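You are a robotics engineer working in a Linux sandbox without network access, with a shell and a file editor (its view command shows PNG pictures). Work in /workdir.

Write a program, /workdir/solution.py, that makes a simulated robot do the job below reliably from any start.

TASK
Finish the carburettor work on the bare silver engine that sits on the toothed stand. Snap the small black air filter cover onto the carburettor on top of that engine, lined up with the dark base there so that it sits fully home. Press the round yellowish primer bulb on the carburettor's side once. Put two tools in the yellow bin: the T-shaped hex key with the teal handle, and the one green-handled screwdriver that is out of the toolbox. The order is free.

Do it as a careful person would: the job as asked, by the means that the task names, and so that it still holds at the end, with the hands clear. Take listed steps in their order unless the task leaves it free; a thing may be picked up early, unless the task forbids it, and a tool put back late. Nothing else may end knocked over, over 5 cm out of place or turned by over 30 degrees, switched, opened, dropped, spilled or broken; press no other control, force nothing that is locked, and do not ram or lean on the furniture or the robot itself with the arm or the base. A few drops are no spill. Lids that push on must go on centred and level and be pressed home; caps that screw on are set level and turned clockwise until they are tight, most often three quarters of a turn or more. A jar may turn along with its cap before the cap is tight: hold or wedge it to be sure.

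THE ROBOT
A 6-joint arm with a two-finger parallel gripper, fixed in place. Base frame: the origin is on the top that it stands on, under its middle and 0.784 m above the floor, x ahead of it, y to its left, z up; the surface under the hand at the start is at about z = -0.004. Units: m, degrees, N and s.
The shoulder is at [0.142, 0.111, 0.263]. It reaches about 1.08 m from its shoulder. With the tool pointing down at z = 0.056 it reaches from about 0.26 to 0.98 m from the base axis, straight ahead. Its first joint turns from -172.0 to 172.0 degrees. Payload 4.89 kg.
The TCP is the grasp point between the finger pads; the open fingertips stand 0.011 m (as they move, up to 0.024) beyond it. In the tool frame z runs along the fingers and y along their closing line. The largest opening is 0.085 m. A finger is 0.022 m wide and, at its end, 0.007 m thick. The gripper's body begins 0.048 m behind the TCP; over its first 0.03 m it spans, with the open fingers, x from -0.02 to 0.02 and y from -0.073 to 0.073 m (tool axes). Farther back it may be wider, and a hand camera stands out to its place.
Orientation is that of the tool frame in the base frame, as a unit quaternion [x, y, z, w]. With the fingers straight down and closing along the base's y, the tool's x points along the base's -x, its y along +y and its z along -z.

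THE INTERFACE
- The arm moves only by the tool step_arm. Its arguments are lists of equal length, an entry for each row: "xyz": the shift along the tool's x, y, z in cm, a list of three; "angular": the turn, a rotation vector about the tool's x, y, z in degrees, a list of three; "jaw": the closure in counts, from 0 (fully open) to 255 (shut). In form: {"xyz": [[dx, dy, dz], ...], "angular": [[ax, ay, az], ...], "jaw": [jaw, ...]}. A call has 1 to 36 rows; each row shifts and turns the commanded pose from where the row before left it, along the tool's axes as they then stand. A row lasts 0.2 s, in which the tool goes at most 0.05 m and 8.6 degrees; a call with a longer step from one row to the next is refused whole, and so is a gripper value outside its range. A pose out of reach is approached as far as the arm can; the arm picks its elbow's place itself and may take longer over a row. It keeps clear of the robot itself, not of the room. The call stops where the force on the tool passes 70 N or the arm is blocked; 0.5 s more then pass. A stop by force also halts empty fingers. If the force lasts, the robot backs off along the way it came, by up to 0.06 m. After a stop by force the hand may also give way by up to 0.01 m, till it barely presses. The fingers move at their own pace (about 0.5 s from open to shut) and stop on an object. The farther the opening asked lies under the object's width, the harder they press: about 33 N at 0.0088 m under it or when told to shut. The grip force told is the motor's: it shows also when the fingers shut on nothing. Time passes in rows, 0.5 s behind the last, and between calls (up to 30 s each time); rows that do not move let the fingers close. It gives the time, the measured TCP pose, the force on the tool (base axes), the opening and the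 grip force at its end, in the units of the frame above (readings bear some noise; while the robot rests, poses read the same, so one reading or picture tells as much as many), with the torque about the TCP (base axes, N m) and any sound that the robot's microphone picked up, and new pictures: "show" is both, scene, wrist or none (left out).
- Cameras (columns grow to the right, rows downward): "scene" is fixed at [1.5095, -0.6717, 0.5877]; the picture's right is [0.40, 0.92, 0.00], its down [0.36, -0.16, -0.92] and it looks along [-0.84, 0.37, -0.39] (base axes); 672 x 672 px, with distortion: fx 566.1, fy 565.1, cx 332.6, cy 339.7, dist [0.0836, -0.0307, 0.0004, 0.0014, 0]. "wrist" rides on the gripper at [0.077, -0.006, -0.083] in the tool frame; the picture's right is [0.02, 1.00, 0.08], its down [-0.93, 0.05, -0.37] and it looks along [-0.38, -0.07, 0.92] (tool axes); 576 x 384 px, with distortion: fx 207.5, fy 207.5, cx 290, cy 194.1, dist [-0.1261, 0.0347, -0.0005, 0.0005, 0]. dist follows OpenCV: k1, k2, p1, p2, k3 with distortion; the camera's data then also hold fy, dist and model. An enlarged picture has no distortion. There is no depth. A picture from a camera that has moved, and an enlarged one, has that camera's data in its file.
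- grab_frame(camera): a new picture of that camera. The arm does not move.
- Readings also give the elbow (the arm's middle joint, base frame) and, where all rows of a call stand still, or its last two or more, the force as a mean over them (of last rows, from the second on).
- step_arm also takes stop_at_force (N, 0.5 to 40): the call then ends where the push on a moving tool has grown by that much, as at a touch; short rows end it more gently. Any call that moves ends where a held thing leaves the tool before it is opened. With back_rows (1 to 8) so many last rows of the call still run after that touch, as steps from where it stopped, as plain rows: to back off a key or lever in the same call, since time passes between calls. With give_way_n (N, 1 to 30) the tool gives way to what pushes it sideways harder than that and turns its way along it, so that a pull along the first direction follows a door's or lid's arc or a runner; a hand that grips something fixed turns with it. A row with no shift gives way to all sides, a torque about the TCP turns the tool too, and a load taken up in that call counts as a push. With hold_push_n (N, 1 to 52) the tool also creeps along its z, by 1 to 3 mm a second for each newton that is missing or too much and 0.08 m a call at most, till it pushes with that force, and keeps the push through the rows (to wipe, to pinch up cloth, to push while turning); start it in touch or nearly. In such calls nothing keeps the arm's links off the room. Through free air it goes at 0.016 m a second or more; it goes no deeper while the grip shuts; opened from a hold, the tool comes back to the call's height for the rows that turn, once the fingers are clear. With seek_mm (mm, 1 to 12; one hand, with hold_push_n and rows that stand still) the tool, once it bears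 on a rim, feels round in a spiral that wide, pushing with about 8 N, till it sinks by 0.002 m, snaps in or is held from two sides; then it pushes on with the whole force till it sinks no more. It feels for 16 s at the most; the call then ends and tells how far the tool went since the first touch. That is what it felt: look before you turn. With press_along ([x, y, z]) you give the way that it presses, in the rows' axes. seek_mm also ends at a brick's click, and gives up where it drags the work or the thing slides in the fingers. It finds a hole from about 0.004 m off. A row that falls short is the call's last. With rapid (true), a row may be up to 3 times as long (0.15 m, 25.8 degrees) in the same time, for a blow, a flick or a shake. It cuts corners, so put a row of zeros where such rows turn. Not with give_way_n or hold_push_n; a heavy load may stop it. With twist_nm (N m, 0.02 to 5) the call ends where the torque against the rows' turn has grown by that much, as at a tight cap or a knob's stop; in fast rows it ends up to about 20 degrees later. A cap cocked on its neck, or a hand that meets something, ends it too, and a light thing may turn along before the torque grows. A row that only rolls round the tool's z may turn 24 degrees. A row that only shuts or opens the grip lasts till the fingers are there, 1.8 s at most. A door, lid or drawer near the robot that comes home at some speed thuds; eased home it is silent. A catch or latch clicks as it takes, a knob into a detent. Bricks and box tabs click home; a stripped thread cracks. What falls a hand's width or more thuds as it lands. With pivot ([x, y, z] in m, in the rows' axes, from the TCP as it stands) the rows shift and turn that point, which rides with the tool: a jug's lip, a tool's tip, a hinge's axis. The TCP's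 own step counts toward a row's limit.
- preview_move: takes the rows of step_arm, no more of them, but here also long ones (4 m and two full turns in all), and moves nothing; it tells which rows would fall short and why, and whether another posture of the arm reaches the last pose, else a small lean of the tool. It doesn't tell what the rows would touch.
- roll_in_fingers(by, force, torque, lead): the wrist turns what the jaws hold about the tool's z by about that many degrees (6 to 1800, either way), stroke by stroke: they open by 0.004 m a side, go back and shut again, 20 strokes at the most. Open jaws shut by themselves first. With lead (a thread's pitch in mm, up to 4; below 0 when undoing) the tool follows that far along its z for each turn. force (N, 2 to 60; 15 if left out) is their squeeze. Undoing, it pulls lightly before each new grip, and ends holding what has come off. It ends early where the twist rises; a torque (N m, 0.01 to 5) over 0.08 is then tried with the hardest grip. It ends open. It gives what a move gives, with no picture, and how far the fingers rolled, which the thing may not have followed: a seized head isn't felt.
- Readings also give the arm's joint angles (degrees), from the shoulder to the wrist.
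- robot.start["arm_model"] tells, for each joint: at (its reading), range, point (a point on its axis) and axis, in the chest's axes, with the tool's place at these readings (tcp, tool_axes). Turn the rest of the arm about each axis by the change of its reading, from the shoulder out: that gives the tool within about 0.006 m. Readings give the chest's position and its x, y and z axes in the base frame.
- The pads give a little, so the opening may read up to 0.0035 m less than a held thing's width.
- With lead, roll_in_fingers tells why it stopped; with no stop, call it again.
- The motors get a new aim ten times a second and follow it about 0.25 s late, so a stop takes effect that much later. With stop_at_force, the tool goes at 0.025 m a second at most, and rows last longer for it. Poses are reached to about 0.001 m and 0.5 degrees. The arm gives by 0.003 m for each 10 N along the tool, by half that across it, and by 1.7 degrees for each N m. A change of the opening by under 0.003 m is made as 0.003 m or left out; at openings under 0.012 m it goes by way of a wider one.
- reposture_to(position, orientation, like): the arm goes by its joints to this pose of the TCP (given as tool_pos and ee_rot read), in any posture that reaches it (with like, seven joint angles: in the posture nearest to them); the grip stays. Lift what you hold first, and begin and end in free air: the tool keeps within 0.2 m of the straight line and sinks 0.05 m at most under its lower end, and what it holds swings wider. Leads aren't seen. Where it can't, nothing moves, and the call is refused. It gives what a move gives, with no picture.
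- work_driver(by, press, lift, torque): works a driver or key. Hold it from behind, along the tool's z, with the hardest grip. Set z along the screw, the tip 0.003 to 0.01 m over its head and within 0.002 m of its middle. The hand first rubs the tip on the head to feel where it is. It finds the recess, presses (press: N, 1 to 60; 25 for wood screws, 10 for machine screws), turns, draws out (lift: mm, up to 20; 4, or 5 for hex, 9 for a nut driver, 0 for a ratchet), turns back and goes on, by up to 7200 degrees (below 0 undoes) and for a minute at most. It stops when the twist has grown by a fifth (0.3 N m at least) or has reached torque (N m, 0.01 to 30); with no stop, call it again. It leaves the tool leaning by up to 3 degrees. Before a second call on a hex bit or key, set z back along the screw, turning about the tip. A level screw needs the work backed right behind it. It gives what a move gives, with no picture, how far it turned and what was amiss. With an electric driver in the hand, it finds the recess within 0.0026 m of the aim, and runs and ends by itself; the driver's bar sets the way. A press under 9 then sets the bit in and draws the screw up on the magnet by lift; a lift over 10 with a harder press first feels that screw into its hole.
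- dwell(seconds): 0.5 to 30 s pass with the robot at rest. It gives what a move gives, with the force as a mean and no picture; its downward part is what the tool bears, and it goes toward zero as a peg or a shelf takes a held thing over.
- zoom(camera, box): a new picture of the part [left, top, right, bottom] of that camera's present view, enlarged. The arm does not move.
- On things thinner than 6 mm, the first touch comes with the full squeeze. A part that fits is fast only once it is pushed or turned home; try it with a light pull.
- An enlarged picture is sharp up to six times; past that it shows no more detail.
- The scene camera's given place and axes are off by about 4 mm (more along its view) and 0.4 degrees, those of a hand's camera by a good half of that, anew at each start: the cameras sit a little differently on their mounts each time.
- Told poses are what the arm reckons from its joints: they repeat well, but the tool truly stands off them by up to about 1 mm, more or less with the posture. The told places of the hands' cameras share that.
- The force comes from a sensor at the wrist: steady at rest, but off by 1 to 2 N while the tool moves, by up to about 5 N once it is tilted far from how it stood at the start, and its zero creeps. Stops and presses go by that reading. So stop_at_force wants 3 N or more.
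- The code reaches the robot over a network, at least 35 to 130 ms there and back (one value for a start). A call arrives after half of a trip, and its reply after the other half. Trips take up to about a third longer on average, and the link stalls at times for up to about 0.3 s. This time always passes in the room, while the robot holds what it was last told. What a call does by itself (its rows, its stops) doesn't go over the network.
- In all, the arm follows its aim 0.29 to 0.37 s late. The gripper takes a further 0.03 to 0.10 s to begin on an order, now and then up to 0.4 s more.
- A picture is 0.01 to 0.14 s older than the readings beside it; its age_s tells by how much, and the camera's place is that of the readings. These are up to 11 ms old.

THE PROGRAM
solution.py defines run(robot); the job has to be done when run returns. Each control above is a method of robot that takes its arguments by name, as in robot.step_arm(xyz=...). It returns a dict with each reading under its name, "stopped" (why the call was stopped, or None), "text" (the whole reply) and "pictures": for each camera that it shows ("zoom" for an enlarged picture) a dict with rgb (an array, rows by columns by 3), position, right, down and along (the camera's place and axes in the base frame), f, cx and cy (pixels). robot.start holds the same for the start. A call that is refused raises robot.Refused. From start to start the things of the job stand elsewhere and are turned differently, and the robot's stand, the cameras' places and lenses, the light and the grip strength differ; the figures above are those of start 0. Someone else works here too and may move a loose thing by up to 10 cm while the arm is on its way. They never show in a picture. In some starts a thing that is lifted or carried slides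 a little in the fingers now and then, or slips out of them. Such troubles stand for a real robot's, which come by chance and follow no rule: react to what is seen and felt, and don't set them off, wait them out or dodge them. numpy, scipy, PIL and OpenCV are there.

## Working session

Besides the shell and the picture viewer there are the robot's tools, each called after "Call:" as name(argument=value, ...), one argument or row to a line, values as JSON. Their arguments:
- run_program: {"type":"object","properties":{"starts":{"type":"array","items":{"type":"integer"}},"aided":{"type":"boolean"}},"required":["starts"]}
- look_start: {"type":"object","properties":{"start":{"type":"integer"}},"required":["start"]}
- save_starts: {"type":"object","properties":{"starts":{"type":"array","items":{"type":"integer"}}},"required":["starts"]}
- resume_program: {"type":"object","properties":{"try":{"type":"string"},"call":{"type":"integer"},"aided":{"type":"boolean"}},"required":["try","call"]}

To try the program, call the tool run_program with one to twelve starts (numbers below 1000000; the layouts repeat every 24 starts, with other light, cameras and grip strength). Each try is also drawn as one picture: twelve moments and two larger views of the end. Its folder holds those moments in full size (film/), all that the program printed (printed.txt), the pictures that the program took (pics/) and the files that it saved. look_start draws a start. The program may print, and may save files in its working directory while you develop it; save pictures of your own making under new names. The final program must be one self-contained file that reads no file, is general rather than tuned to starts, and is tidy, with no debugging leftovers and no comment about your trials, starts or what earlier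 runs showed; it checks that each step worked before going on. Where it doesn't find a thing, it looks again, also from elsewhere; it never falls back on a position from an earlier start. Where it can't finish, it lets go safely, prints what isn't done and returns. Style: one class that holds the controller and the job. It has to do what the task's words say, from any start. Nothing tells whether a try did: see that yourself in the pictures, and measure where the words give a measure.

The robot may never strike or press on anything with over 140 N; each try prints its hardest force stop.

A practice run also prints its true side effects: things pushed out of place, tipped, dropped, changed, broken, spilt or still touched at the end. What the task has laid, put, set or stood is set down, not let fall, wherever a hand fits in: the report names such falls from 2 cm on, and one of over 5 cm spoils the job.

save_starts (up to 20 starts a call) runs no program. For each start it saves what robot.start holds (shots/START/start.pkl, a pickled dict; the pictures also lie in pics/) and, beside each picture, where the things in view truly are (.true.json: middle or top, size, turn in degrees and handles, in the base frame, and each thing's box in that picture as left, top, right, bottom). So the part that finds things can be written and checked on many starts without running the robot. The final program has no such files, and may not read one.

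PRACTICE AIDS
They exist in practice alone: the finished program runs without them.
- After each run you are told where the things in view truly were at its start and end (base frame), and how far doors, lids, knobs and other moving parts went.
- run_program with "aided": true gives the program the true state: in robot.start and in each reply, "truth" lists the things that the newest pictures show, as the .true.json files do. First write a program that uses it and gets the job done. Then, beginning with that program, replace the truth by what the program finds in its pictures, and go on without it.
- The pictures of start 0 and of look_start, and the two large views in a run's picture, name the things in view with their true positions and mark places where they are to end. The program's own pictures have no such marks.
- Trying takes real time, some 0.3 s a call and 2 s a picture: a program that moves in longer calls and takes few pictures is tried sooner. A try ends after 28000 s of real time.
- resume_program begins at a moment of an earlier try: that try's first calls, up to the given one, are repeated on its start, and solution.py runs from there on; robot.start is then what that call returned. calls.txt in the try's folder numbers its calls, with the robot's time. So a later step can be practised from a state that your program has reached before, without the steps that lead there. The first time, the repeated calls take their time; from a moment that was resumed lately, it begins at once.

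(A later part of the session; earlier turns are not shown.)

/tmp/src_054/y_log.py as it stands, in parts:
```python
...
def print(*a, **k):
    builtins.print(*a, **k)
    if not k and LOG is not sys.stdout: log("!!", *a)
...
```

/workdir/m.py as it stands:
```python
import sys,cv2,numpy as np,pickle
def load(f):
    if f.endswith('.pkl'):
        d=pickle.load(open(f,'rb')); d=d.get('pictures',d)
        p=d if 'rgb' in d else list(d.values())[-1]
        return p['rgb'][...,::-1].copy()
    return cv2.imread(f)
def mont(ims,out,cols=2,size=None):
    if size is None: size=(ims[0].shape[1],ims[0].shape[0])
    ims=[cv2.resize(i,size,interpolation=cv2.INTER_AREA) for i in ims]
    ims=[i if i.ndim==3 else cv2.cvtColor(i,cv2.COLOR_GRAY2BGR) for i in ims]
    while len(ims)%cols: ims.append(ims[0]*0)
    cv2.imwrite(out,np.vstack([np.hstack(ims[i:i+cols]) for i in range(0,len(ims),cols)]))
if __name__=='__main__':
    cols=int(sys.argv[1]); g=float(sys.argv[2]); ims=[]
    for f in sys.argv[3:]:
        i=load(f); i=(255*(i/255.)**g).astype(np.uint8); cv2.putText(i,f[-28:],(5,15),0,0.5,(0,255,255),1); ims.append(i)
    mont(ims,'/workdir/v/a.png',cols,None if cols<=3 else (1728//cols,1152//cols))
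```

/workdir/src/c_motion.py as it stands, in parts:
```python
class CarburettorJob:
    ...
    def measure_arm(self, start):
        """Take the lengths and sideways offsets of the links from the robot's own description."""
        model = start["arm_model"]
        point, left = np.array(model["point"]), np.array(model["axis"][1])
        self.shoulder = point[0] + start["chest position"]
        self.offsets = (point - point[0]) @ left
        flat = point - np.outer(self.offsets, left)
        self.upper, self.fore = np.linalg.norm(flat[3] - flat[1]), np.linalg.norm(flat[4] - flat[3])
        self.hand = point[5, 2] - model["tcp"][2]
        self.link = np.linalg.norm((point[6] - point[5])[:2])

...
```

View /workdir/v/a.png

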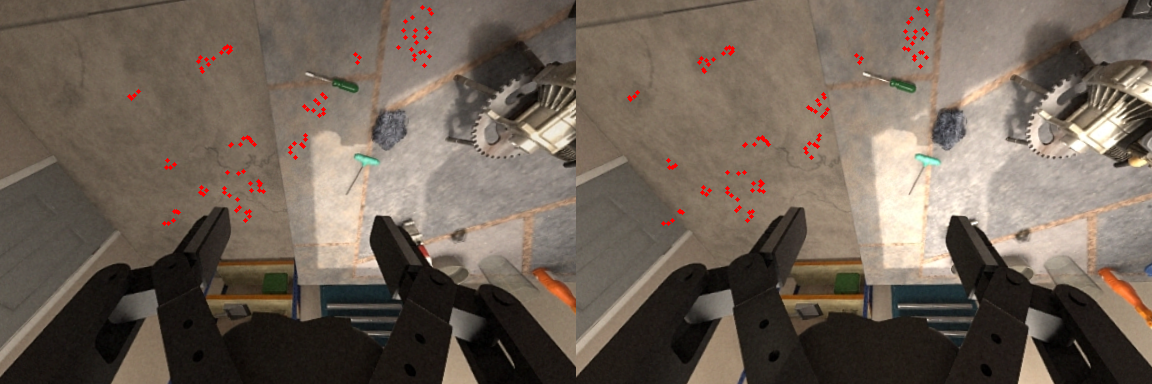

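```bash
cd /workdir && cat > binpic.py <<'EOF'
import sys,json,glob,cv2,numpy as np
from m import mont
# usage: binpic.py RUN start:x:y ...   last picture that looks steeply into the bin, cropped to it
run=sys.argv[1]; ims=[]
for a in sys.argv[2:]:
    s,x,y=a.split(':'); P=np.array([float(x),float(y),0.01]); pick=None
    for f in sorted(glob.glob(f'runs/{run}_start{s}/pics/*_zoom.json')):
        j=json.load(open(f))
        d=P-np.array(j['position']); z=d@j['along']
        if z<=0 or np.hypot(*d[:2])>0.75*abs(d[2]): continue
        f_=j['f']; im=cv2.imread(f[:-4]+'png'); u=j['cx']+f_*(d@j['right'])/z; v=j['cy']+f_*(d@j['down'])/z
        h,w=im.shape[:2]
        if .2*w<u<.8*w and .15*h<v<.85*h: pick=(f,im,u,v,f_/z)
    if not pick: print('none',s); continue
    f,im,u,v,k=pick; r=int(0.16*k); im=cv2.getRectSubPix(im,(2*r,2*r),(u,v)); im=cv2.resize(im,(400,400)); cv2.putText(im,f'{s} {f[-13:-5]}',(5,20),0,0.7,(255,0,255),2); ims.append(im)
mont(ims,'v/a.png',4 if len(ims)>6 else 3)
EOF
python binpic.py 055 312:0.805:-0.599 314:0.878:-0.54 315:0.291:-0.274 316:0.79:-0.562 317:0.297:-0.375 318:0.835:-0.582 323:0.888:-0.51 && echo ok
```

```text
none 314
none 323
ok
```

View /workdir/v/a.png

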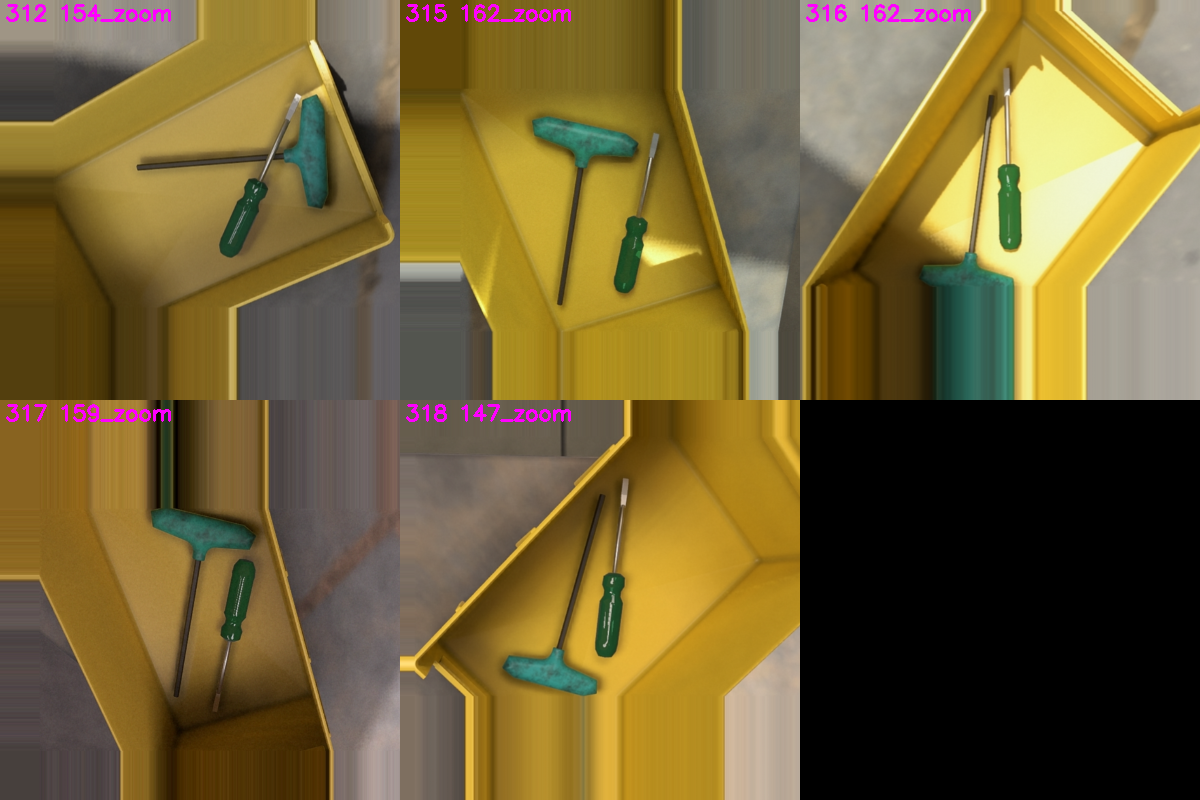

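```bash
cd /workdir && cat > binpic.py <<'EOF'
import sys,json,glob,cv2,numpy as np
from m import mont
# usage: binpic.py RUN start:x:y ...   last picture that looks steeply into the bin, cropped to it
run=sys.argv[1]; ims=[]
for a in sys.argv[2:]:
    s,x,y=a.split(':'); P=np.array([float(x),float(y),0.01]); pick=None
    for pat,steep in (('zoom',0.75),('wrist',0.75),('wrist',1.1)):
      for f in sorted(glob.glob(f'runs/{run}_start{s}/pics/*_{pat}.json')):
        j=json.load(open(f))
        d=P-np.array(j['position']); z=d@j['along']
        if z<=0 or np.hypot(*d[:2])>steep*abs(d[2]): continue
        f_=j['f']; im=cv2.imread(f[:-4]+'png'); u=j['cx']+f_*(d@j['right'])/z; v=j['cy']+f_*(d@j['down'])/z
        h,w=im.shape[:2]
        if .2*w<u<.8*w and .15*h<v<(.85 if pat=='zoom' else .6)*h: pick=(f,im,u,v,f_/z)
      if pick: break
    if not pick: print('none',s); continue
    f,im,u,v,k=pick; r=int(0.16*k); im=cv2.copyMakeBorder(im,r,r,r,r,cv2.BORDER_CONSTANT)[int(v):int(v)+2*r,int(u):int(u)+2*r]; im=cv2.resize(im,(400,400),interpolation=cv2.INTER_CUBIC); cv2.putText(im,f'{s} {f.split("/")[-1][:-5]}',(5,20),0,0.7,(255,0,255),2); ims.append(im)
mont(ims,'v/a.png',4 if len(ims)>6 else min(3,len(ims)))
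EOF
python binpic.py 055 314:0.878:-0.54 323:0.888:-0.51 && echo ok; ls runs/055_start314/pics | tail -2;  ls runs/055_start323/pics | tail -2
```

```text
ok
312_zoom.json
312_zoom.png
235_zoom.json
235_zoom.png
```

View /workdir/v/a.png

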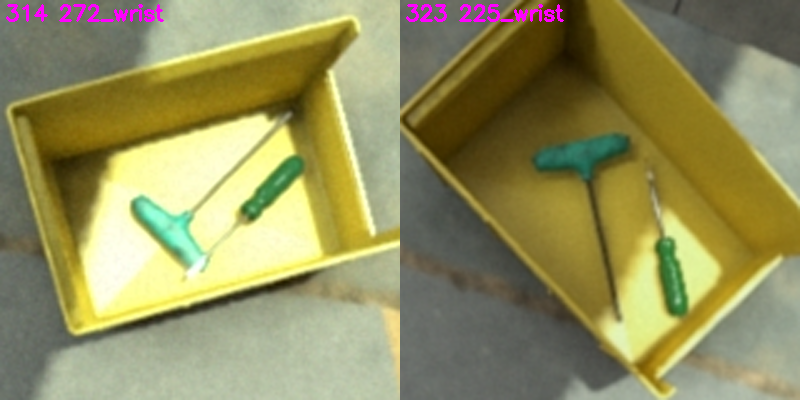

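Call:
run_program(
  starts=[324,325,326,327,328,329,330,331,332,333,334,335],
  aided=false,
)

```text
start 324: the program ran to its end; ended at 340 s after 192 calls; force stops 0; side effects: none; picture: runs/056_start324/film.png
truly, at the start (base frame, m): carburettor middle [0.849, -0.231, 0.261], turned -78.0 degrees; primer bulb middle [0.87, -0.268, 0.258], slid to -0.0 (shut 0.0, open 0.006); four millimetre tee hex key middle [0.757, -0.697, 0.0], turned 76.0 degrees; parts bin middle [0.306, -0.284, 0.052], turned 124.0 degrees; short green screwdriver middle [0.696, -0.485, 0.0], turned 132.0 degrees
truly, at the end (base frame, m): carburettor middle [0.848, -0.23, 0.261], turned -77.0 degrees; primer bulb middle [0.87, -0.267, 0.258], slid to -0.0 (shut 0.0, open 0.006); parts bin middle [0.306, -0.284, 0.052], turned 124.0 degrees; air filter cover middle [0.843, -0.227, 0.295], turned 101.0 degrees; choke lever middle [0.812, -0.236, 0.27], turned to 0.0 degrees (shut 0.0, open 40.0); right carburettor screw middle [0.877, -0.242, 0.258], turned -78.0 degrees; throttle lever middle [0.888, -0.24, 0.258], turned to -0.0 degrees (shut 0.0, open 60.0); intake block middle [0.864, -0.237, 0.233], turned -78.0 degrees; starter cup middle [0.825, -0.237, 0.194], turned to -0.0 degrees (shut 0.0, open 360.0); bare engine middle [0.84, -0.231, 0.197], turned -78.0 degrees; stop switch wire middle [0.855, -0.131, 0.204]; spark plug middle [0.933, -0.228, 0.182], turned -78.0 degrees; sprocket engine stand middle [0.852, -0.241, 0.062], turned -43.0 degrees
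truly, parts that move: primer bulb slides from 0 (shut) to 6 (open) mm: -0 at the start, -0 to 6 on the way, -0 at the end; choke lever turns from 0 (shut) to 40 (open) degrees: 0 at the start, 0 to 0 on the way, 0 at the end; throttle lever turns from 0 (shut) to 60 (open) degrees: -0 at the start, -0 to -0 on the way, -0 at the end; starter cup turns from 0 (shut) to 360 (open) degrees: 0 at the start, 0 to 0 on the way, -0 at the end

start 325: the program ran to its end; ended at 343 s after 183 calls; force stops 0; side effects: none; picture: runs/056_start325/film.png
truly, at the start (base frame, m): carburettor middle [0.863, 0.365, 0.264], turned -37.0 degrees; primer bulb middle [0.903, 0.35, 0.261], slid to -0.0 (shut 0.0, open 0.006); four millimetre tee hex key middle [1.064, -0.073, 0.003], turned 80.0 degrees; parts bin middle [0.515, -0.047, 0.06], turned -99.0 degrees; short green screwdriver middle [0.737, -0.056, 0.003], turned 37.0 degrees
truly, at the end (base frame, m): carburettor middle [0.862, 0.365, 0.264], turned -37.0 degrees; primer bulb middle [0.902, 0.351, 0.261], slid to -0.0 (shut 0.0, open 0.006); four millimetre tee hex key middle [0.514, -0.044, 0.008], turned 140.0 degrees; parts bin middle [0.515, -0.048, 0.06], turned -100.0 degrees; air filter cover middle [0.856, 0.365, 0.298], turned 142.0 degrees; choke lever middle [0.837, 0.338, 0.273], turned to 0.0 degrees (shut 0.0, open 40.0); throttle lever middle [0.899, 0.384, 0.261], turned to -0.0 degrees (shut 0.0, open 60.0); intake block middle [0.877, 0.37, 0.236], turned -37.0 degrees; stop switch wire middle [0.802, 0.445, 0.207]; starter cup middle [0.848, 0.345, 0.197], turned to -0.0 degrees (shut 0.0, open 360.0); bare engine middle [0.856, 0.36, 0.2], turned -37.0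 degrees; spark plug middle [0.925, 0.422, 0.185], turned -37.0 degrees; sprocket engine stand middle [0.871, 0.36, 0.065], turned -2.0 degrees
truly, parts that move: primer bulb slides from 0 (shut) to 6 (open) mm: -0 at the start, -0 to 6 on the way, -0 at the end; choke lever turns from 0 (shut) to 40 (open) degrees: 0 at the start, 0 to 0 on the way, 0 at the end; throttle lever turns from 0 (shut) to 60 (open) degrees: -0 at the start, -0 to -0 on the way, -0 at the end; starter cup turns from 0 (shut) to 360 (open) degrees: 0 at the start, 0 to 0 on the way, -0 at the end

start 326: the program ran to its end; ended at 325 s after 168 calls; force stops 0; side effects: none; picture: runs/056_start326/film.png
truly, at the start (base frame, m): carburettor middle [0.491, -0.226, 0.26], turned 58.0 degrees; primer bulb middle [0.502, -0.185, 0.257], slid to -0.0 (shut 0.0, open 0.006); four millimetre tee hex key middle [0.674, -0.015, -0.001], turned 54.0 degrees; parts bin middle [0.788, -0.42, 0.051], turned 39.0 degrees; short green screwdriver middle [0.828, -0.158, -0.001], turned 9.0 degrees; choke lever middle [0.521, -0.248, 0.269], turned to 0.0 degrees (shut 0.0, open 40.0); left carburettor screw middle [0.491, -0.225, 0.257], turned 58.0 degrees; right carburettor screw middle [0.479, -0.198, 0.257], turned 58.0 degrees; throttle lever middle [0.47, -0.191, 0.257], turned to -0.0 degrees (shut 0.0, open 60.0); intake block middle [0.485, -0.211, 0.232], turned 58.0 degrees; stop switch wire middle [0.417, -0.293, 0.203]; starter cup middle [0.512, -0.238, 0.193], turned to 0.0 degrees (shut 0.0, open 360.0); bare engine middle [0.497, -0.232, 0.196], turned 58.0 degrees; spark plug middle [0.429, -0.168, 0.181], turned 58.0 degrees; sprocket engine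 stand middle [0.495, -0.217, 0.061], turned 93.0 degrees
truly, at the end (base frame, m): carburettor middle [0.49, -0.226, 0.26], turned 58.0 degrees; primer bulb middle [0.501, -0.185, 0.257], slid to -0.0 (shut 0.0, open 0.006); four millimetre tee hex key middle [0.788, -0.426, 0.003], turned 149.0 degrees; parts bin middle [0.788, -0.42, 0.051], turned 39.0 degrees; short green screwdriver middle [0.78, -0.378, 0.003], turned 168.0 degrees; air filter cover middle [0.491, -0.232, 0.294], turned -124.0 degrees; choke lever middle [0.519, -0.249, 0.269], turned to 0.0 degrees (shut 0.0, open 40.0); intake block middle [0.485, -0.212, 0.232], turned 58.0 degrees; starter cup middle [0.512, -0.238, 0.193], turned to -0.0 degrees (shut 0.0, open 360.0); bare engine middle [0.497, -0.232, 0.196], turned 58.0 degrees; stop switch wire middle [0.417, -0.293, 0.203]; sprocket engine stand middle [0.495, -0.217, 0.061], turned 93.0 degrees
truly, parts that move: primer bulb slides from 0 (shut) to 6 (open) mm: -0 at the start, -0 to 5.7 on the way, -0 at the end; choke lever turns from 0 (shut) to 40 (open) degrees: 0 at the start, 0 to 0 on the way, 0 at the end; throttle lever turns from 0 (shut) to 60 (open) degrees: -0 at the start, -0 to -0 on the way, -0 at the end; starter cup turns from 0 (shut) to 360 (open) degrees: 0 at the start, 0 to 0 on the way, -0 at the end; red pliers handle turns from 0 (shut) to 32 (open) degrees: 0 at the start, 0 to 0 on the way, 0 at the end; teal pliers handle turns from 0 (shut) to 32 (open) degrees: -0 at the start, -0 to -0 on the way, -0 at the end

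start 327: the program ran to its end; ended at 350 s after 161 calls; force stops 0; side effects: none; picture: runs/056_start327/film.png
truly, at the start (base frame, m): carburettor middle [0.883, -0.198, 0.268], turned -74.0 degrees; primer bulb middle [0.907, -0.233, 0.265], slid to -0.0 (shut 0.0, open 0.006); four millimetre tee hex key middle [0.812, -0.657, 0.008], turned 77.0 degrees; parts bin middle [0.395, -0.303, 0.061], turned -128.0 degrees; short green screwdriver middle [0.674, -0.484, 0.007], turned 142.0 degrees
truly, at the end (base frame, m): carburettor middle [0.883, -0.197, 0.268], turned -74.0 degrees; primer bulb middle [0.906, -0.232, 0.265], slid to -0.0 (shut 0.0, open 0.006); parts bin middle [0.395, -0.303, 0.061], turned -128.0 degrees; air filter cover middle [0.877, -0.194, 0.303], turned 106.0 degrees; choke lever middle [0.846, -0.204, 0.278], turned to 0.0 degrees (shut 0.0, open 40.0); throttle lever middle [0.923, -0.204, 0.265], turned to -0.0 degrees (shut 0.0, open 60.0); intake block middle [0.898, -0.203, 0.24], turned -74.0 degrees; starter cup middle [0.86, -0.205, 0.201], turned to -0.0 degrees (shut 0.0, open 360.0); bare engine middle [0.875, -0.198, 0.204], turned -74.0 degrees; stop switch wire middle [0.883, -0.097, 0.211]; spark plug middle [0.967, -0.189, 0.189], turned -74.0 degrees; sprocket engine stand middle [0.887, -0.207, 0.069], turned -39.0 degrees
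truly, parts that move: primer bulb slides from 0 (shut) to 6 (open) mm: -0 at the start, -0 to 6 on the way, -0 at the end; choke lever turns from 0 (shut) to 40 (open) degrees: 0 at the start, 0 to 0 on the way, 0 at the end; throttle lever turns from 0 (shut) to 60 (open) degrees: -0 at the start, -0 to -0 on the way, -0 at the end; starter cup turns from 0 (shut) to 360 (open) degrees: 0 at the start, 0 to 0 on the way, -0 at the end

start 328: the program ran to its end; ended at 337 s after 175 calls; force stops 0; side effects: none; picture: runs/056_start328/film.png
truly, at the start (base frame, m): carburettor middle [0.427, -0.193, 0.263], turned 55.0 degrees; primer bulb middle [0.44, -0.152, 0.26], slid to -0.0 (shut 0.0, open 0.006); four millimetre tee hex key middle [0.468, 0.133, 0.003], turned 107.0 degrees; parts bin middle [0.674, -0.38, 0.053], turned -156.0 degrees; short green screwdriver middle [0.657, 0.003, 0.002], turned -57.0 degrees; stop switch wire middle [0.349, -0.256, 0.206]; choke lever middle [0.456, -0.217, 0.272], turned to 0.0 degrees (shut 0.0, open 40.0); left carburettor screw middle [0.427, -0.192, 0.26], turned 55.0 degrees; right carburettor screw middle [0.417, -0.165, 0.26], turned 55.0 degrees; throttle lever middle [0.408, -0.157, 0.26], turned to -0.0 degrees (shut 0.0, open 60.0); intake block middle [0.422, -0.178, 0.235], turned 55.0 degrees; starter cup middle [0.447, -0.207, 0.196], turned to 0.0 degrees (shut 0.0, open 360.0); bare engine middle [0.433, -0.199, 0.199], turned 55.0 degrees; spark plug middle [0.369, -0.132, 0.184], turned 55.0 degrees; red engine cover screw middle [0.125, -0.532, 0.128], turned 32.0 degrees; spark plug boot middle [0.091, -0.568, 0.155], turned 32.0 degrees
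truly, at the end (base frame, m): carburettor middle [0.427, -0.194, 0.263], turned 55.0 degrees; primer bulb middle [0.44, -0.154, 0.26], slid to -0.0 (shut 0.0, open 0.006); four millimetre tee hex key middle [0.636, -0.391, 0.006], turned -87.0 degrees; parts bin middle [0.674, -0.38, 0.053], turned -156.0 degrees; short green screwdriver middle [0.679, -0.421, 0.006], turned -96.0 degrees; air filter cover middle [0.428, -0.201, 0.297], turned -126.0 degrees; choke lever middle [0.456, -0.218, 0.272], turned to 0.0 degrees (shut 0.0, open 40.0); right carburettor screw middle [0.416, -0.165, 0.26], turned 55.0 degrees; throttle lever middle [0.407, -0.158, 0.26], turned to -0.0 degrees (shut 0.0, open 60.0); intake block middle [0.422, -0.179, 0.235], turned 55.0 degrees; starter cup middle [0.447, -0.206, 0.196], turned to -0.0 degrees (shut 0.0, open 360.0); stop switch wire middle [0.349, -0.257, 0.206]; bare engine middle [0.433, -0.199, 0.199], turned 55.0 degrees; spark plug middle [0.368, -0.133, 0.184], turned 55.0 degrees; sprocket engine stand middle [0.432, -0.184, 0.064], turned 90.0 degrees
truly, parts that move: primer bulb slides from 0 (shut) to 6 (open) mm: -0 at the start, -0 to 6 on the way, -0 at the end; choke lever turns from 0 (shut) to 40 (open) degrees: 0 at the start, 0 to 0 on the way, 0 at the end; throttle lever turns from 0 (shut) to 60 (open) degrees: -0 at the start, -0 to -0 on the way, -0 at the end; starter cup turns from 0 (shut) to 360 (open) degrees: 0 at the start, 0 to 0 on the way, -0 at the end; teal pliers handle turns from 0 (shut) to 32 (open) degrees: -0 at the start, -0 to -0 on the way, -0 at the end; red pliers handle turns from 0 (shut) to 32 (open) degrees: 0 at the start, 0 to 0 on the way, 0 at the end
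Trying again: the yellow bin seems to have been moved.

start 329: the program ran to its end; ended at 325 s after 159 calls; force stops 0; side effects: none; picture: runs/056_start329/film.png
truly, at the start (base frame, m): carburettor middle [0.853, -0.359, 0.267], turned -82.0 degrees; primer bulb middle [0.87, -0.398, 0.264], slid to -0.0 (shut 0.0, open 0.006); four millimetre tee hex key middle [0.787, -0.715, 0.006], turned -70.0 degrees; parts bin middle [0.344, -0.193, 0.06], turned 152.0 degrees; short green screwdriver middle [0.539, -0.562, 0.006], turned -159.0 degrees; choke lever middle [0.816, -0.361, 0.276], turned to 0.0 degrees (shut 0.0, open 40.0)
truly, at the end (base frame, m): carburettor middle [0.854, -0.358, 0.267], turned -83.0 degrees; primer bulb middle [0.871, -0.397, 0.264], slid to -0.0 (shut 0.0, open 0.006); parts bin middle [0.344, -0.193, 0.06], turned 152.0 degrees; air filter cover middle [0.849, -0.354, 0.301], turned 97.0 degrees; choke lever middle [0.817, -0.36, 0.276], turned to 0.0 degrees (shut 0.0, open 40.0); intake block middle [0.867, -0.366, 0.239], turned -83.0 degrees; starter cup middle [0.828, -0.363, 0.199], turned to -0.0 degrees (shut 0.0, open 360.0); bare engine middle [0.844, -0.359, 0.203], turned -82.0 degrees; stop switch wire middle [0.867, -0.26, 0.209]; sprocket engine stand middle [0.855, -0.369, 0.068], turned -47.0 degrees
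truly, parts that move: primer bulb slides from 0 (shut) to 6 (open) mm: -0 at the start, -0 to 5.4 on the way, -0 at the end; choke lever turns from 0 (shut) to 40 (open) degrees: 0 at the start, 0 to 0 on the way, 0 at the end; starter cup turns from 0 (shut) to 360 (open) degrees: 0 at the start, 0 to 0 on the way, -0 at the end; throttle lever turns from 0 (shut) to 60 (open) degrees: -0 at the start, -0 to -0 on the way, -0 at the end

start 330: the program ran to its end; ended at 1040 s after 283 calls; force stops 0; side effects: none; picture: runs/056_start330/film.png
truly, at the start (base frame, m): carburettor middle [0.35, -0.81, 0.262], turned -130.0 degrees; primer bulb middle [0.334, -0.849, 0.258], slid to -0.0 (shut 0.0, open 0.006); four millimetre tee hex key middle [0.033, -1.108, 0.001], turned -108.0 degrees; parts bin middle [0.1, -0.329, 0.05], turned 83.0 degrees; short green screwdriver middle [0.145, -0.731, 0.001], turned -143.0 degrees; choke lever middle [0.324, -0.784, 0.271], turned to 0.0 degrees (shut 0.0, open 40.0); stop switch wire middle [0.433, -0.753, 0.204]; left carburettor screw middle [0.35, -0.811, 0.258], turned -130.0 degrees
truly, at the end (base frame, m): carburettor middle [0.352, -0.811, 0.262], turned -131.0 degrees; four millimetre tee hex key middle [0.033, -1.108, 0.001], turned -108.0 degrees; parts bin middle [0.1, -0.329, 0.05], turned 83.0 degrees; oily cotton rag middle [0.13, -0.856, 0.007]; spark plug boot middle [0.167, -1.238, 0.146], turned -75.0 degrees; choke lever middle [0.326, -0.784, 0.271], turned to 0.0 degrees (shut 0.0, open 40.0); ignition lead middle [0.201, -1.211, 0.123]; spare engine spark plug middle [0.165, -1.244, 0.125], turned -75.0 degrees; air filter cover middle [0.352, -0.804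, 0.296], turned 50.0 degrees; bare engine middle [0.345, -0.803, 0.197], turned -130.0 degrees; spare engine cover screw middle [0.193, -1.284, 0.13], turned -75.0 degrees; sprocket engine stand middle [0.345, -0.819, 0.062], turned -95.0 degrees; second engine cover middle [0.194, -1.298, 0.1], turned -75.0 degrees
truly, parts that move: primer bulb slides from 0 (shut) to 6 (open) mm: -0 at the start, -0 to 6 on the way, -0 at the end; choke lever turns from 0 (shut) to 40 (open) degrees: 0 at the start, 0 to 0 on the way, 0 at the end; starter cup turns from 0 (shut) to 360 (open) degrees: 0 at the start, 0 to 0 on the way, 0 at the end; red pliers handle turns from 0 (shut) to 32 (open) degrees: 0 at the start, 0 to 0 on the way, 0 at the end; throttle lever turns from 0 (shut) to 60 (open) degrees: -0 at the start, -0 to -0 on the way, -0 at the end
Trying again: no way to slide the hex key.
Trying again: no way to slide the hex key.
Trying again: no way to slide the hex key.
Trying again: no way to slide the hex key.
Trying again: no way to slide the hex key.
Trying again: no way to slide the hex key.
Trying again: no way to slide the hex key.
Trying again: no way to slide the hex key.
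Trying again: no way to slide the hex key.
Trying again: no way to slide the hex key.
Trying again: no way to slide the hex key.
Trying again: no way to slide the hex key.
Trying again: no way to slide the hex key.
Trying again: no way to slide the hex key.
Trying again: no way to slide the hex key.
Trying again: no way to slide the hex key.
Trying again: no way to slide the hex key.
Trying again: no way to slide the hex key.
Trying again: no way to slide the hex key.
Trying again: no way to slide the hex key.
Trying again: no way to slide the hex key.
Trying again: no way to slide the hex key.
Trying again: no way to slide the hex key.
Trying again: no way to slide the hex key.
Not done: putting the hex key into the bin.

start 331: the program ran to its end; ended at 336 s after 163 calls; force stops 0; side effects: none; picture: runs/056_start331/film.png
truly, at the start (base frame, m): carburettor middle [0.842, -0.295, 0.266], turned -82.0 degrees; primer bulb middle [0.859, -0.334, 0.262], slid to -0.0 (shut 0.0, open 0.006); four millimetre tee hex key middle [0.73, -0.694, 0.005], turned 80.0 degrees; parts bin middle [0.314, -0.307, 0.06], turned -91.0 degrees; short green screwdriver middle [0.512, -0.565, 0.005], turned 88.0 degrees
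truly, at the end (base frame, m): carburettor middle [0.843, -0.295, 0.266], turned -83.0 degrees; primer bulb middle [0.86, -0.334, 0.262], slid to -0.0 (shut 0.0, open 0.006); parts bin middle [0.314, -0.307, 0.06], turned -91.0 degrees; air filter cover middle [0.838, -0.291, 0.3], turned 96.0 degrees; choke lever middle [0.805, -0.296, 0.275], turned to 0.0 degrees (shut 0.0, open 40.0); throttle lever middle [0.881, -0.308, 0.262], turned to -0.0 degrees (shut 0.0, open 60.0); intake block middle [0.855, -0.302, 0.237], turned -82.0 degrees; starter cup middle [0.817, -0.299, 0.198], turned to 0.0 degrees (shut 0.0, open 360.0); bare engine middle [0.833, -0.294, 0.201], turned -82.0 degrees; stop switch wire middle [0.856, -0.196, 0.208]; spark plug middle [0.926, -0.299, 0.186], turned -82.0 degrees; sprocket engine stand middle [0.844, -0.305, 0.066], turned -47.0 degrees
truly, parts that move: primer bulb slides from 0 (shut) to 6 (open) mm: -0 at the start, -0 to 5.7 on the way, -0 at the end; choke lever turns from 0 (shut) to 40 (open) degrees: 0 at the start, 0 to 0 on the way, 0 at the end; throttle lever turns from 0 (shut) to 60 (open) degrees: -0 at the start, -0 to -0 on the way, -0 at the end; starter cup turns from 0 (shut) to 360 (open) degrees: -0 at the start, -0 to -0 on the way, 0 at the end

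start 332: the program ran to its end; ended at 341 s after 165 calls; force stops 0; side effects: none; picture: runs/056_start332/film.png
truly, at the start (base frame, m): carburettor middle [0.851, -0.231, 0.269], turned -75.0 degrees; primer bulb middle [0.873, -0.267, 0.266], slid to -0.0 (shut 0.0, open 0.006); four millimetre tee hex key middle [0.717, -0.617, 0.009], turned -44.0 degrees; parts bin middle [0.466, -0.394, 0.061], turned -68.0 degrees; short green screwdriver middle [0.709, -0.3, 0.008], turned -58.0 degrees
truly, at the end (base frame, m): carburettor middle [0.85, -0.23, 0.269], turned -74.0 degrees; primer bulb middle [0.873, -0.266, 0.266], slid to -0.0 (shut 0.0, open 0.006); four millimetre tee hex key middle [0.432, -0.393, 0.012], turned -178.0 degrees; parts bin middle [0.466, -0.394, 0.061], turned -68.0 degrees; short green screwdriver middle [0.426, -0.436, 0.012], turned -8.0 degrees; air filter cover middle [0.844, -0.227, 0.303], turned 104.0 degrees; choke lever middle [0.813, -0.237, 0.278], turned to 0.0 degrees (shut 0.0, open 40.0); throttle lever middle [0.89, -0.238, 0.266], turned to -0.0 degrees (shut 0.0, open 60.0); intake block middle [0.865, -0.236, 0.241], turned -74.0 degrees; starter cup middle [0.827, -0.238, 0.202], turned to -0.0 degrees (shut 0.0, open 360.0); bare engine middle [0.842, -0.232, 0.205], turned -74.0 degrees; stop switch wire middle [0.851, -0.131, 0.212]; spark plug middle [0.935, -0.224, 0.19], turned -74.0 degrees; sprocket engine stand middle [0.854, -0.241, 0.07], turned -40.0 degrees
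truly, parts that move: primer bulb slides from 0 (shut) to 6 (open) mm: -0 at the start, -0 to 6 on the way, -0 at the end; choke lever turns from 0 (shut) to 40 (open) degrees: 0 at the start, 0 to 0 on the way, 0 at the end; throttle lever turns from 0 (shut) to 60 (open) degrees: -0 at the start, -0 to -0 on the way, -0 at the end; starter cup turns from 0 (shut) to 360 (open) degrees: 0 at the start, 0 to 0 on the way, -0 at the end

start 333: the program ran to its end; ended at 398 s after 220 calls; force stops 0; side effects: none; picture: runs/056_start333/film.png
truly, at the start (base frame, m): carburettor middle [0.478, -0.271, 0.269], turned 48.0 degrees; primer bulb middle [0.496, -0.233, 0.266], slid to -0.0 (shut 0.0, open 0.006); four millimetre tee hex key middle [0.768, -0.031, 0.009], turned 171.0 degrees; parts bin middle [0.749, -0.719, 0.063], turned -54.0 degrees; short green screwdriver middle [0.678, -0.344, 0.008], turned -139.0 degrees; stop switch wire middle [0.394, -0.326, 0.212]; choke lever middle [0.504, -0.298, 0.278], turned to 0.0 degrees (shut 0.0, open 40.0); throttle lever middle [0.463, -0.233, 0.266], turned to -0.0 degrees (shut 0.0, open 60.0); intake block middle [0.475, -0.256, 0.241], turned 48.0 degrees; bare engine middle [0.483, -0.278, 0.205], turned 48.0 degrees; starter cup middle [0.497, -0.287, 0.202], turned to 0.0 degrees (shut 0.0, open 360.0); spark plug middle [0.427, -0.205, 0.19], turned 48.0 degrees; red engine cover screw middle [0.14, -0.576, 0.134], turned 25.0 degrees; spark plug boot middle [0.103, -0.607, 0.161], turned 25.0 degrees; engine cover middle [0.147, -0.574, 0.102], turned 25.0 degrees; ignition lead middle [0.067, -0.58, 0.142]
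truly, at the end (base frame, m): carburettor middle [0.477, -0.272, 0.269], turned 48.0 degrees; primer bulb middle [0.495, -0.234, 0.266], slid to -0.0 (shut 0.0, open 0.006); parts bin middle [0.749, -0.719, 0.063], turned -53.0 degrees; air filter cover middle [0.478, -0.279, 0.303], turned -132.0 degrees; choke lever middle [0.503, -0.3, 0.278], turned to 0.0 degrees (shut 0.0, open 40.0); throttle lever middle [0.462, -0.234, 0.266], turned to -0.0 degrees (shut 0.0, open 60.0); intake block middle [0.474, -0.257, 0.241], turned 49.0 degrees; starter cup middle [0.497, -0.287, 0.202], turned to 0.0 degrees (shut 0.0, open 360.0); bare engine middle [0.483, -0.279, 0.205], turned 49.0 degrees; stop switch wire middle [0.394, -0.326, 0.212]; spark plug middle [0.426, -0.205, 0.19], turned 49.0 degrees; sprocket engine stand middle [0.484, -0.263, 0.07], turned 83.0 degrees
truly, parts that move: primer bulb slides from 0 (shut) to 6 (open) mm: -0 at the start, -0 to 6 on the way, -0 at the end; choke lever turns from 0 (shut) to 40 (open) degrees: 0 at the start, 0 to 0 on the way, 0 at the end; throttle lever turns from 0 (shut) to 60 (open) degrees: -0 at the start, -0 to -0 on the way, -0 at the end; starter cup turns from 0 (shut) to 360 (open) degrees: 0 at the start, 0 to 0 on the way, 0 at the end; red pliers handle turns from 0 (shut) to 32 (open) degrees: 0 at the start, 0 to 0 on the way, 0 at the end

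start 334: the program ran to its end; ended at 434 s after 218 calls; force stops 0; side effects: none; picture: runs/056_start334/film.png
truly, at the start (base frame, m): carburettor middle [0.482, -0.22, 0.268], turned 54.0 degrees; primer bulb middle [0.496, -0.18, 0.264], slid to -0.0 (shut 0.0, open 0.006); four millimetre tee hex key middle [0.739, 0.027, 0.007], turned -10.0 degrees; parts bin middle [0.846, -0.695, 0.065], turned -57.0 degrees; short green screwdriver middle [0.877, -0.215, 0.006], turned -24.0 degrees; right carburettor screw middle [0.472, -0.192, 0.264], turned 54.0 degrees; left carburettor screw middle [0.482, -0.22, 0.264], turned 54.0 degrees; choke lever middle [0.51, -0.245, 0.277], turned to 0.0 degrees (shut 0.0, open 40.0); throttle lever middle [0.463, -0.184, 0.264], turned to -0.0 degrees (shut 0.0, open 60.0); intake block middle [0.477, -0.206, 0.239], turned 54.0 degrees; stop switch wire middle [0.403, -0.283, 0.21]; starter cup middle [0.502, -0.235, 0.2], turned to -0.0 degrees (shut 0.0, open 360.0); bare engine middle [0.488, -0.227, 0.203], turned 54.0 degrees; spark plug middle [0.424, -0.159, 0.188], turned 54.0 degrees; sprocket engine stand middle [0.487, -0.212, 0.068], turned 89.0 degrees
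truly, at the end (base frame, m): carburettor middle [0.481, -0.222, 0.268], turned 54.0 degrees; primer bulb middle [0.495, -0.181, 0.264], slid to -0.0 (shut 0.0, open 0.006); parts bin middle [0.844, -0.694, 0.065], turned -53.0 degrees; air filter cover middle [0.482, -0.228, 0.302], turned -126.0 degrees; choke lever middle [0.509, -0.246, 0.277], turned to 0.0 degrees (shut 0.0, open 40.0); right carburettor screw middle [0.471, -0.193, 0.264], turned 55.0 degrees; throttle lever middle [0.462, -0.185, 0.264], turned to -0.0 degrees (shut 0.0, open 60.0); intake block middle [0.476, -0.206, 0.239], turned 55.0 degrees; starter cup middle [0.502, -0.234, 0.2], turned to -0.0 degrees (shut 0.0, open 360.0); bare engine middle [0.487, -0.227, 0.203], turned 55.0 degrees; stop switch wire middle [0.404, -0.284, 0.21]; spark plug middle [0.423, -0.16, 0.188], turned 55.0 degrees; sprocket engine stand middle [0.487, -0.212, 0.068], turned 89.0 degrees
truly, parts that move: primer bulb slides from 0 (shut) to 6 (open) mm: -0 at the start, -0 to 6 on the way, -0 at the end; choke lever turns from 0 (shut) to 40 (open) degrees: 0 at the start, 0 to 0 on the way, 0 at the end; throttle lever turns from 0 (shut) to 60 (open) degrees: -0 at the start, -0 to -0 on the way, -0 at the end; starter cup turns from 0 (shut) to 360 (open) degrees: -0 at the start, -0 to -0 on the way, -0 at the end; teal pliers handle turns from 0 (shut) to 32 (open) degrees: -0 at the start, -0 to -0 on the way, -0 at the end

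start 335: the program ran to its end; ended at 2 s after 5 calls; force stops 0; side effects: none; picture: runs/056_start335/film.png
truly, at the start (base frame, m): carburettor middle [0.111, -0.767, 0.268], turned 94.0 degrees; primer bulb middle [0.095, -0.728, 0.264], slid to -0.0 (shut 0.0, open 0.006); four millimetre tee hex key middle [0.188, -0.262, 0.007], turned 65.0 degrees; parts bin middle [0.647, -0.835, 0.066], turned 89.0 degrees; short green screwdriver middle [0.379, -0.488, 0.007], turned 89.0 degrees; throttle lever middle [0.073, -0.751, 0.264], turned to -0.0 degrees (shut 0.0, open 60.0); spark plug middle [0.027, -0.757, 0.188], turned 94.0 degrees
truly, at the end (base frame, m): carburettor middle [0.111, -0.767, 0.268], turned 94.0 degrees; primer bulb middle [0.095, -0.728, 0.264], slid to -0.0 (shut 0.0, open 0.006); four millimetre tee hex key middle [0.188, -0.262, 0.007], turned 65.0 degrees; parts bin middle [0.647, -0.835, 0.066], turned 89.0 degrees; short green screwdriver middle [0.379, -0.488, 0.007], turned 89.0 degrees; throttle lever middle [0.073, -0.751, 0.264], turned to -0.0 degrees (shut 0.0, open 60.0); spark plug middle [0.027, -0.757, 0.188], turned 94.0 degrees
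truly, parts that move: primer bulb slides from 0 (shut) to 6 (open) mm: -0 at the start, -0 to -0 on the way, -0 at the end; throttle lever turns from 0 (shut) to 60 (open) degrees: -0 at the start, -0 to -0 on the way, -0 at the end
Giving up for now: the carburettor is nowhere to be seen.
Not done: pressing the primer bulb.
Not done: putting the hex key into the bin.
Not done: putting the screwdriver into the bin.
Not done: putting the bin back.
Not done: snapping the air filter cover on.
```

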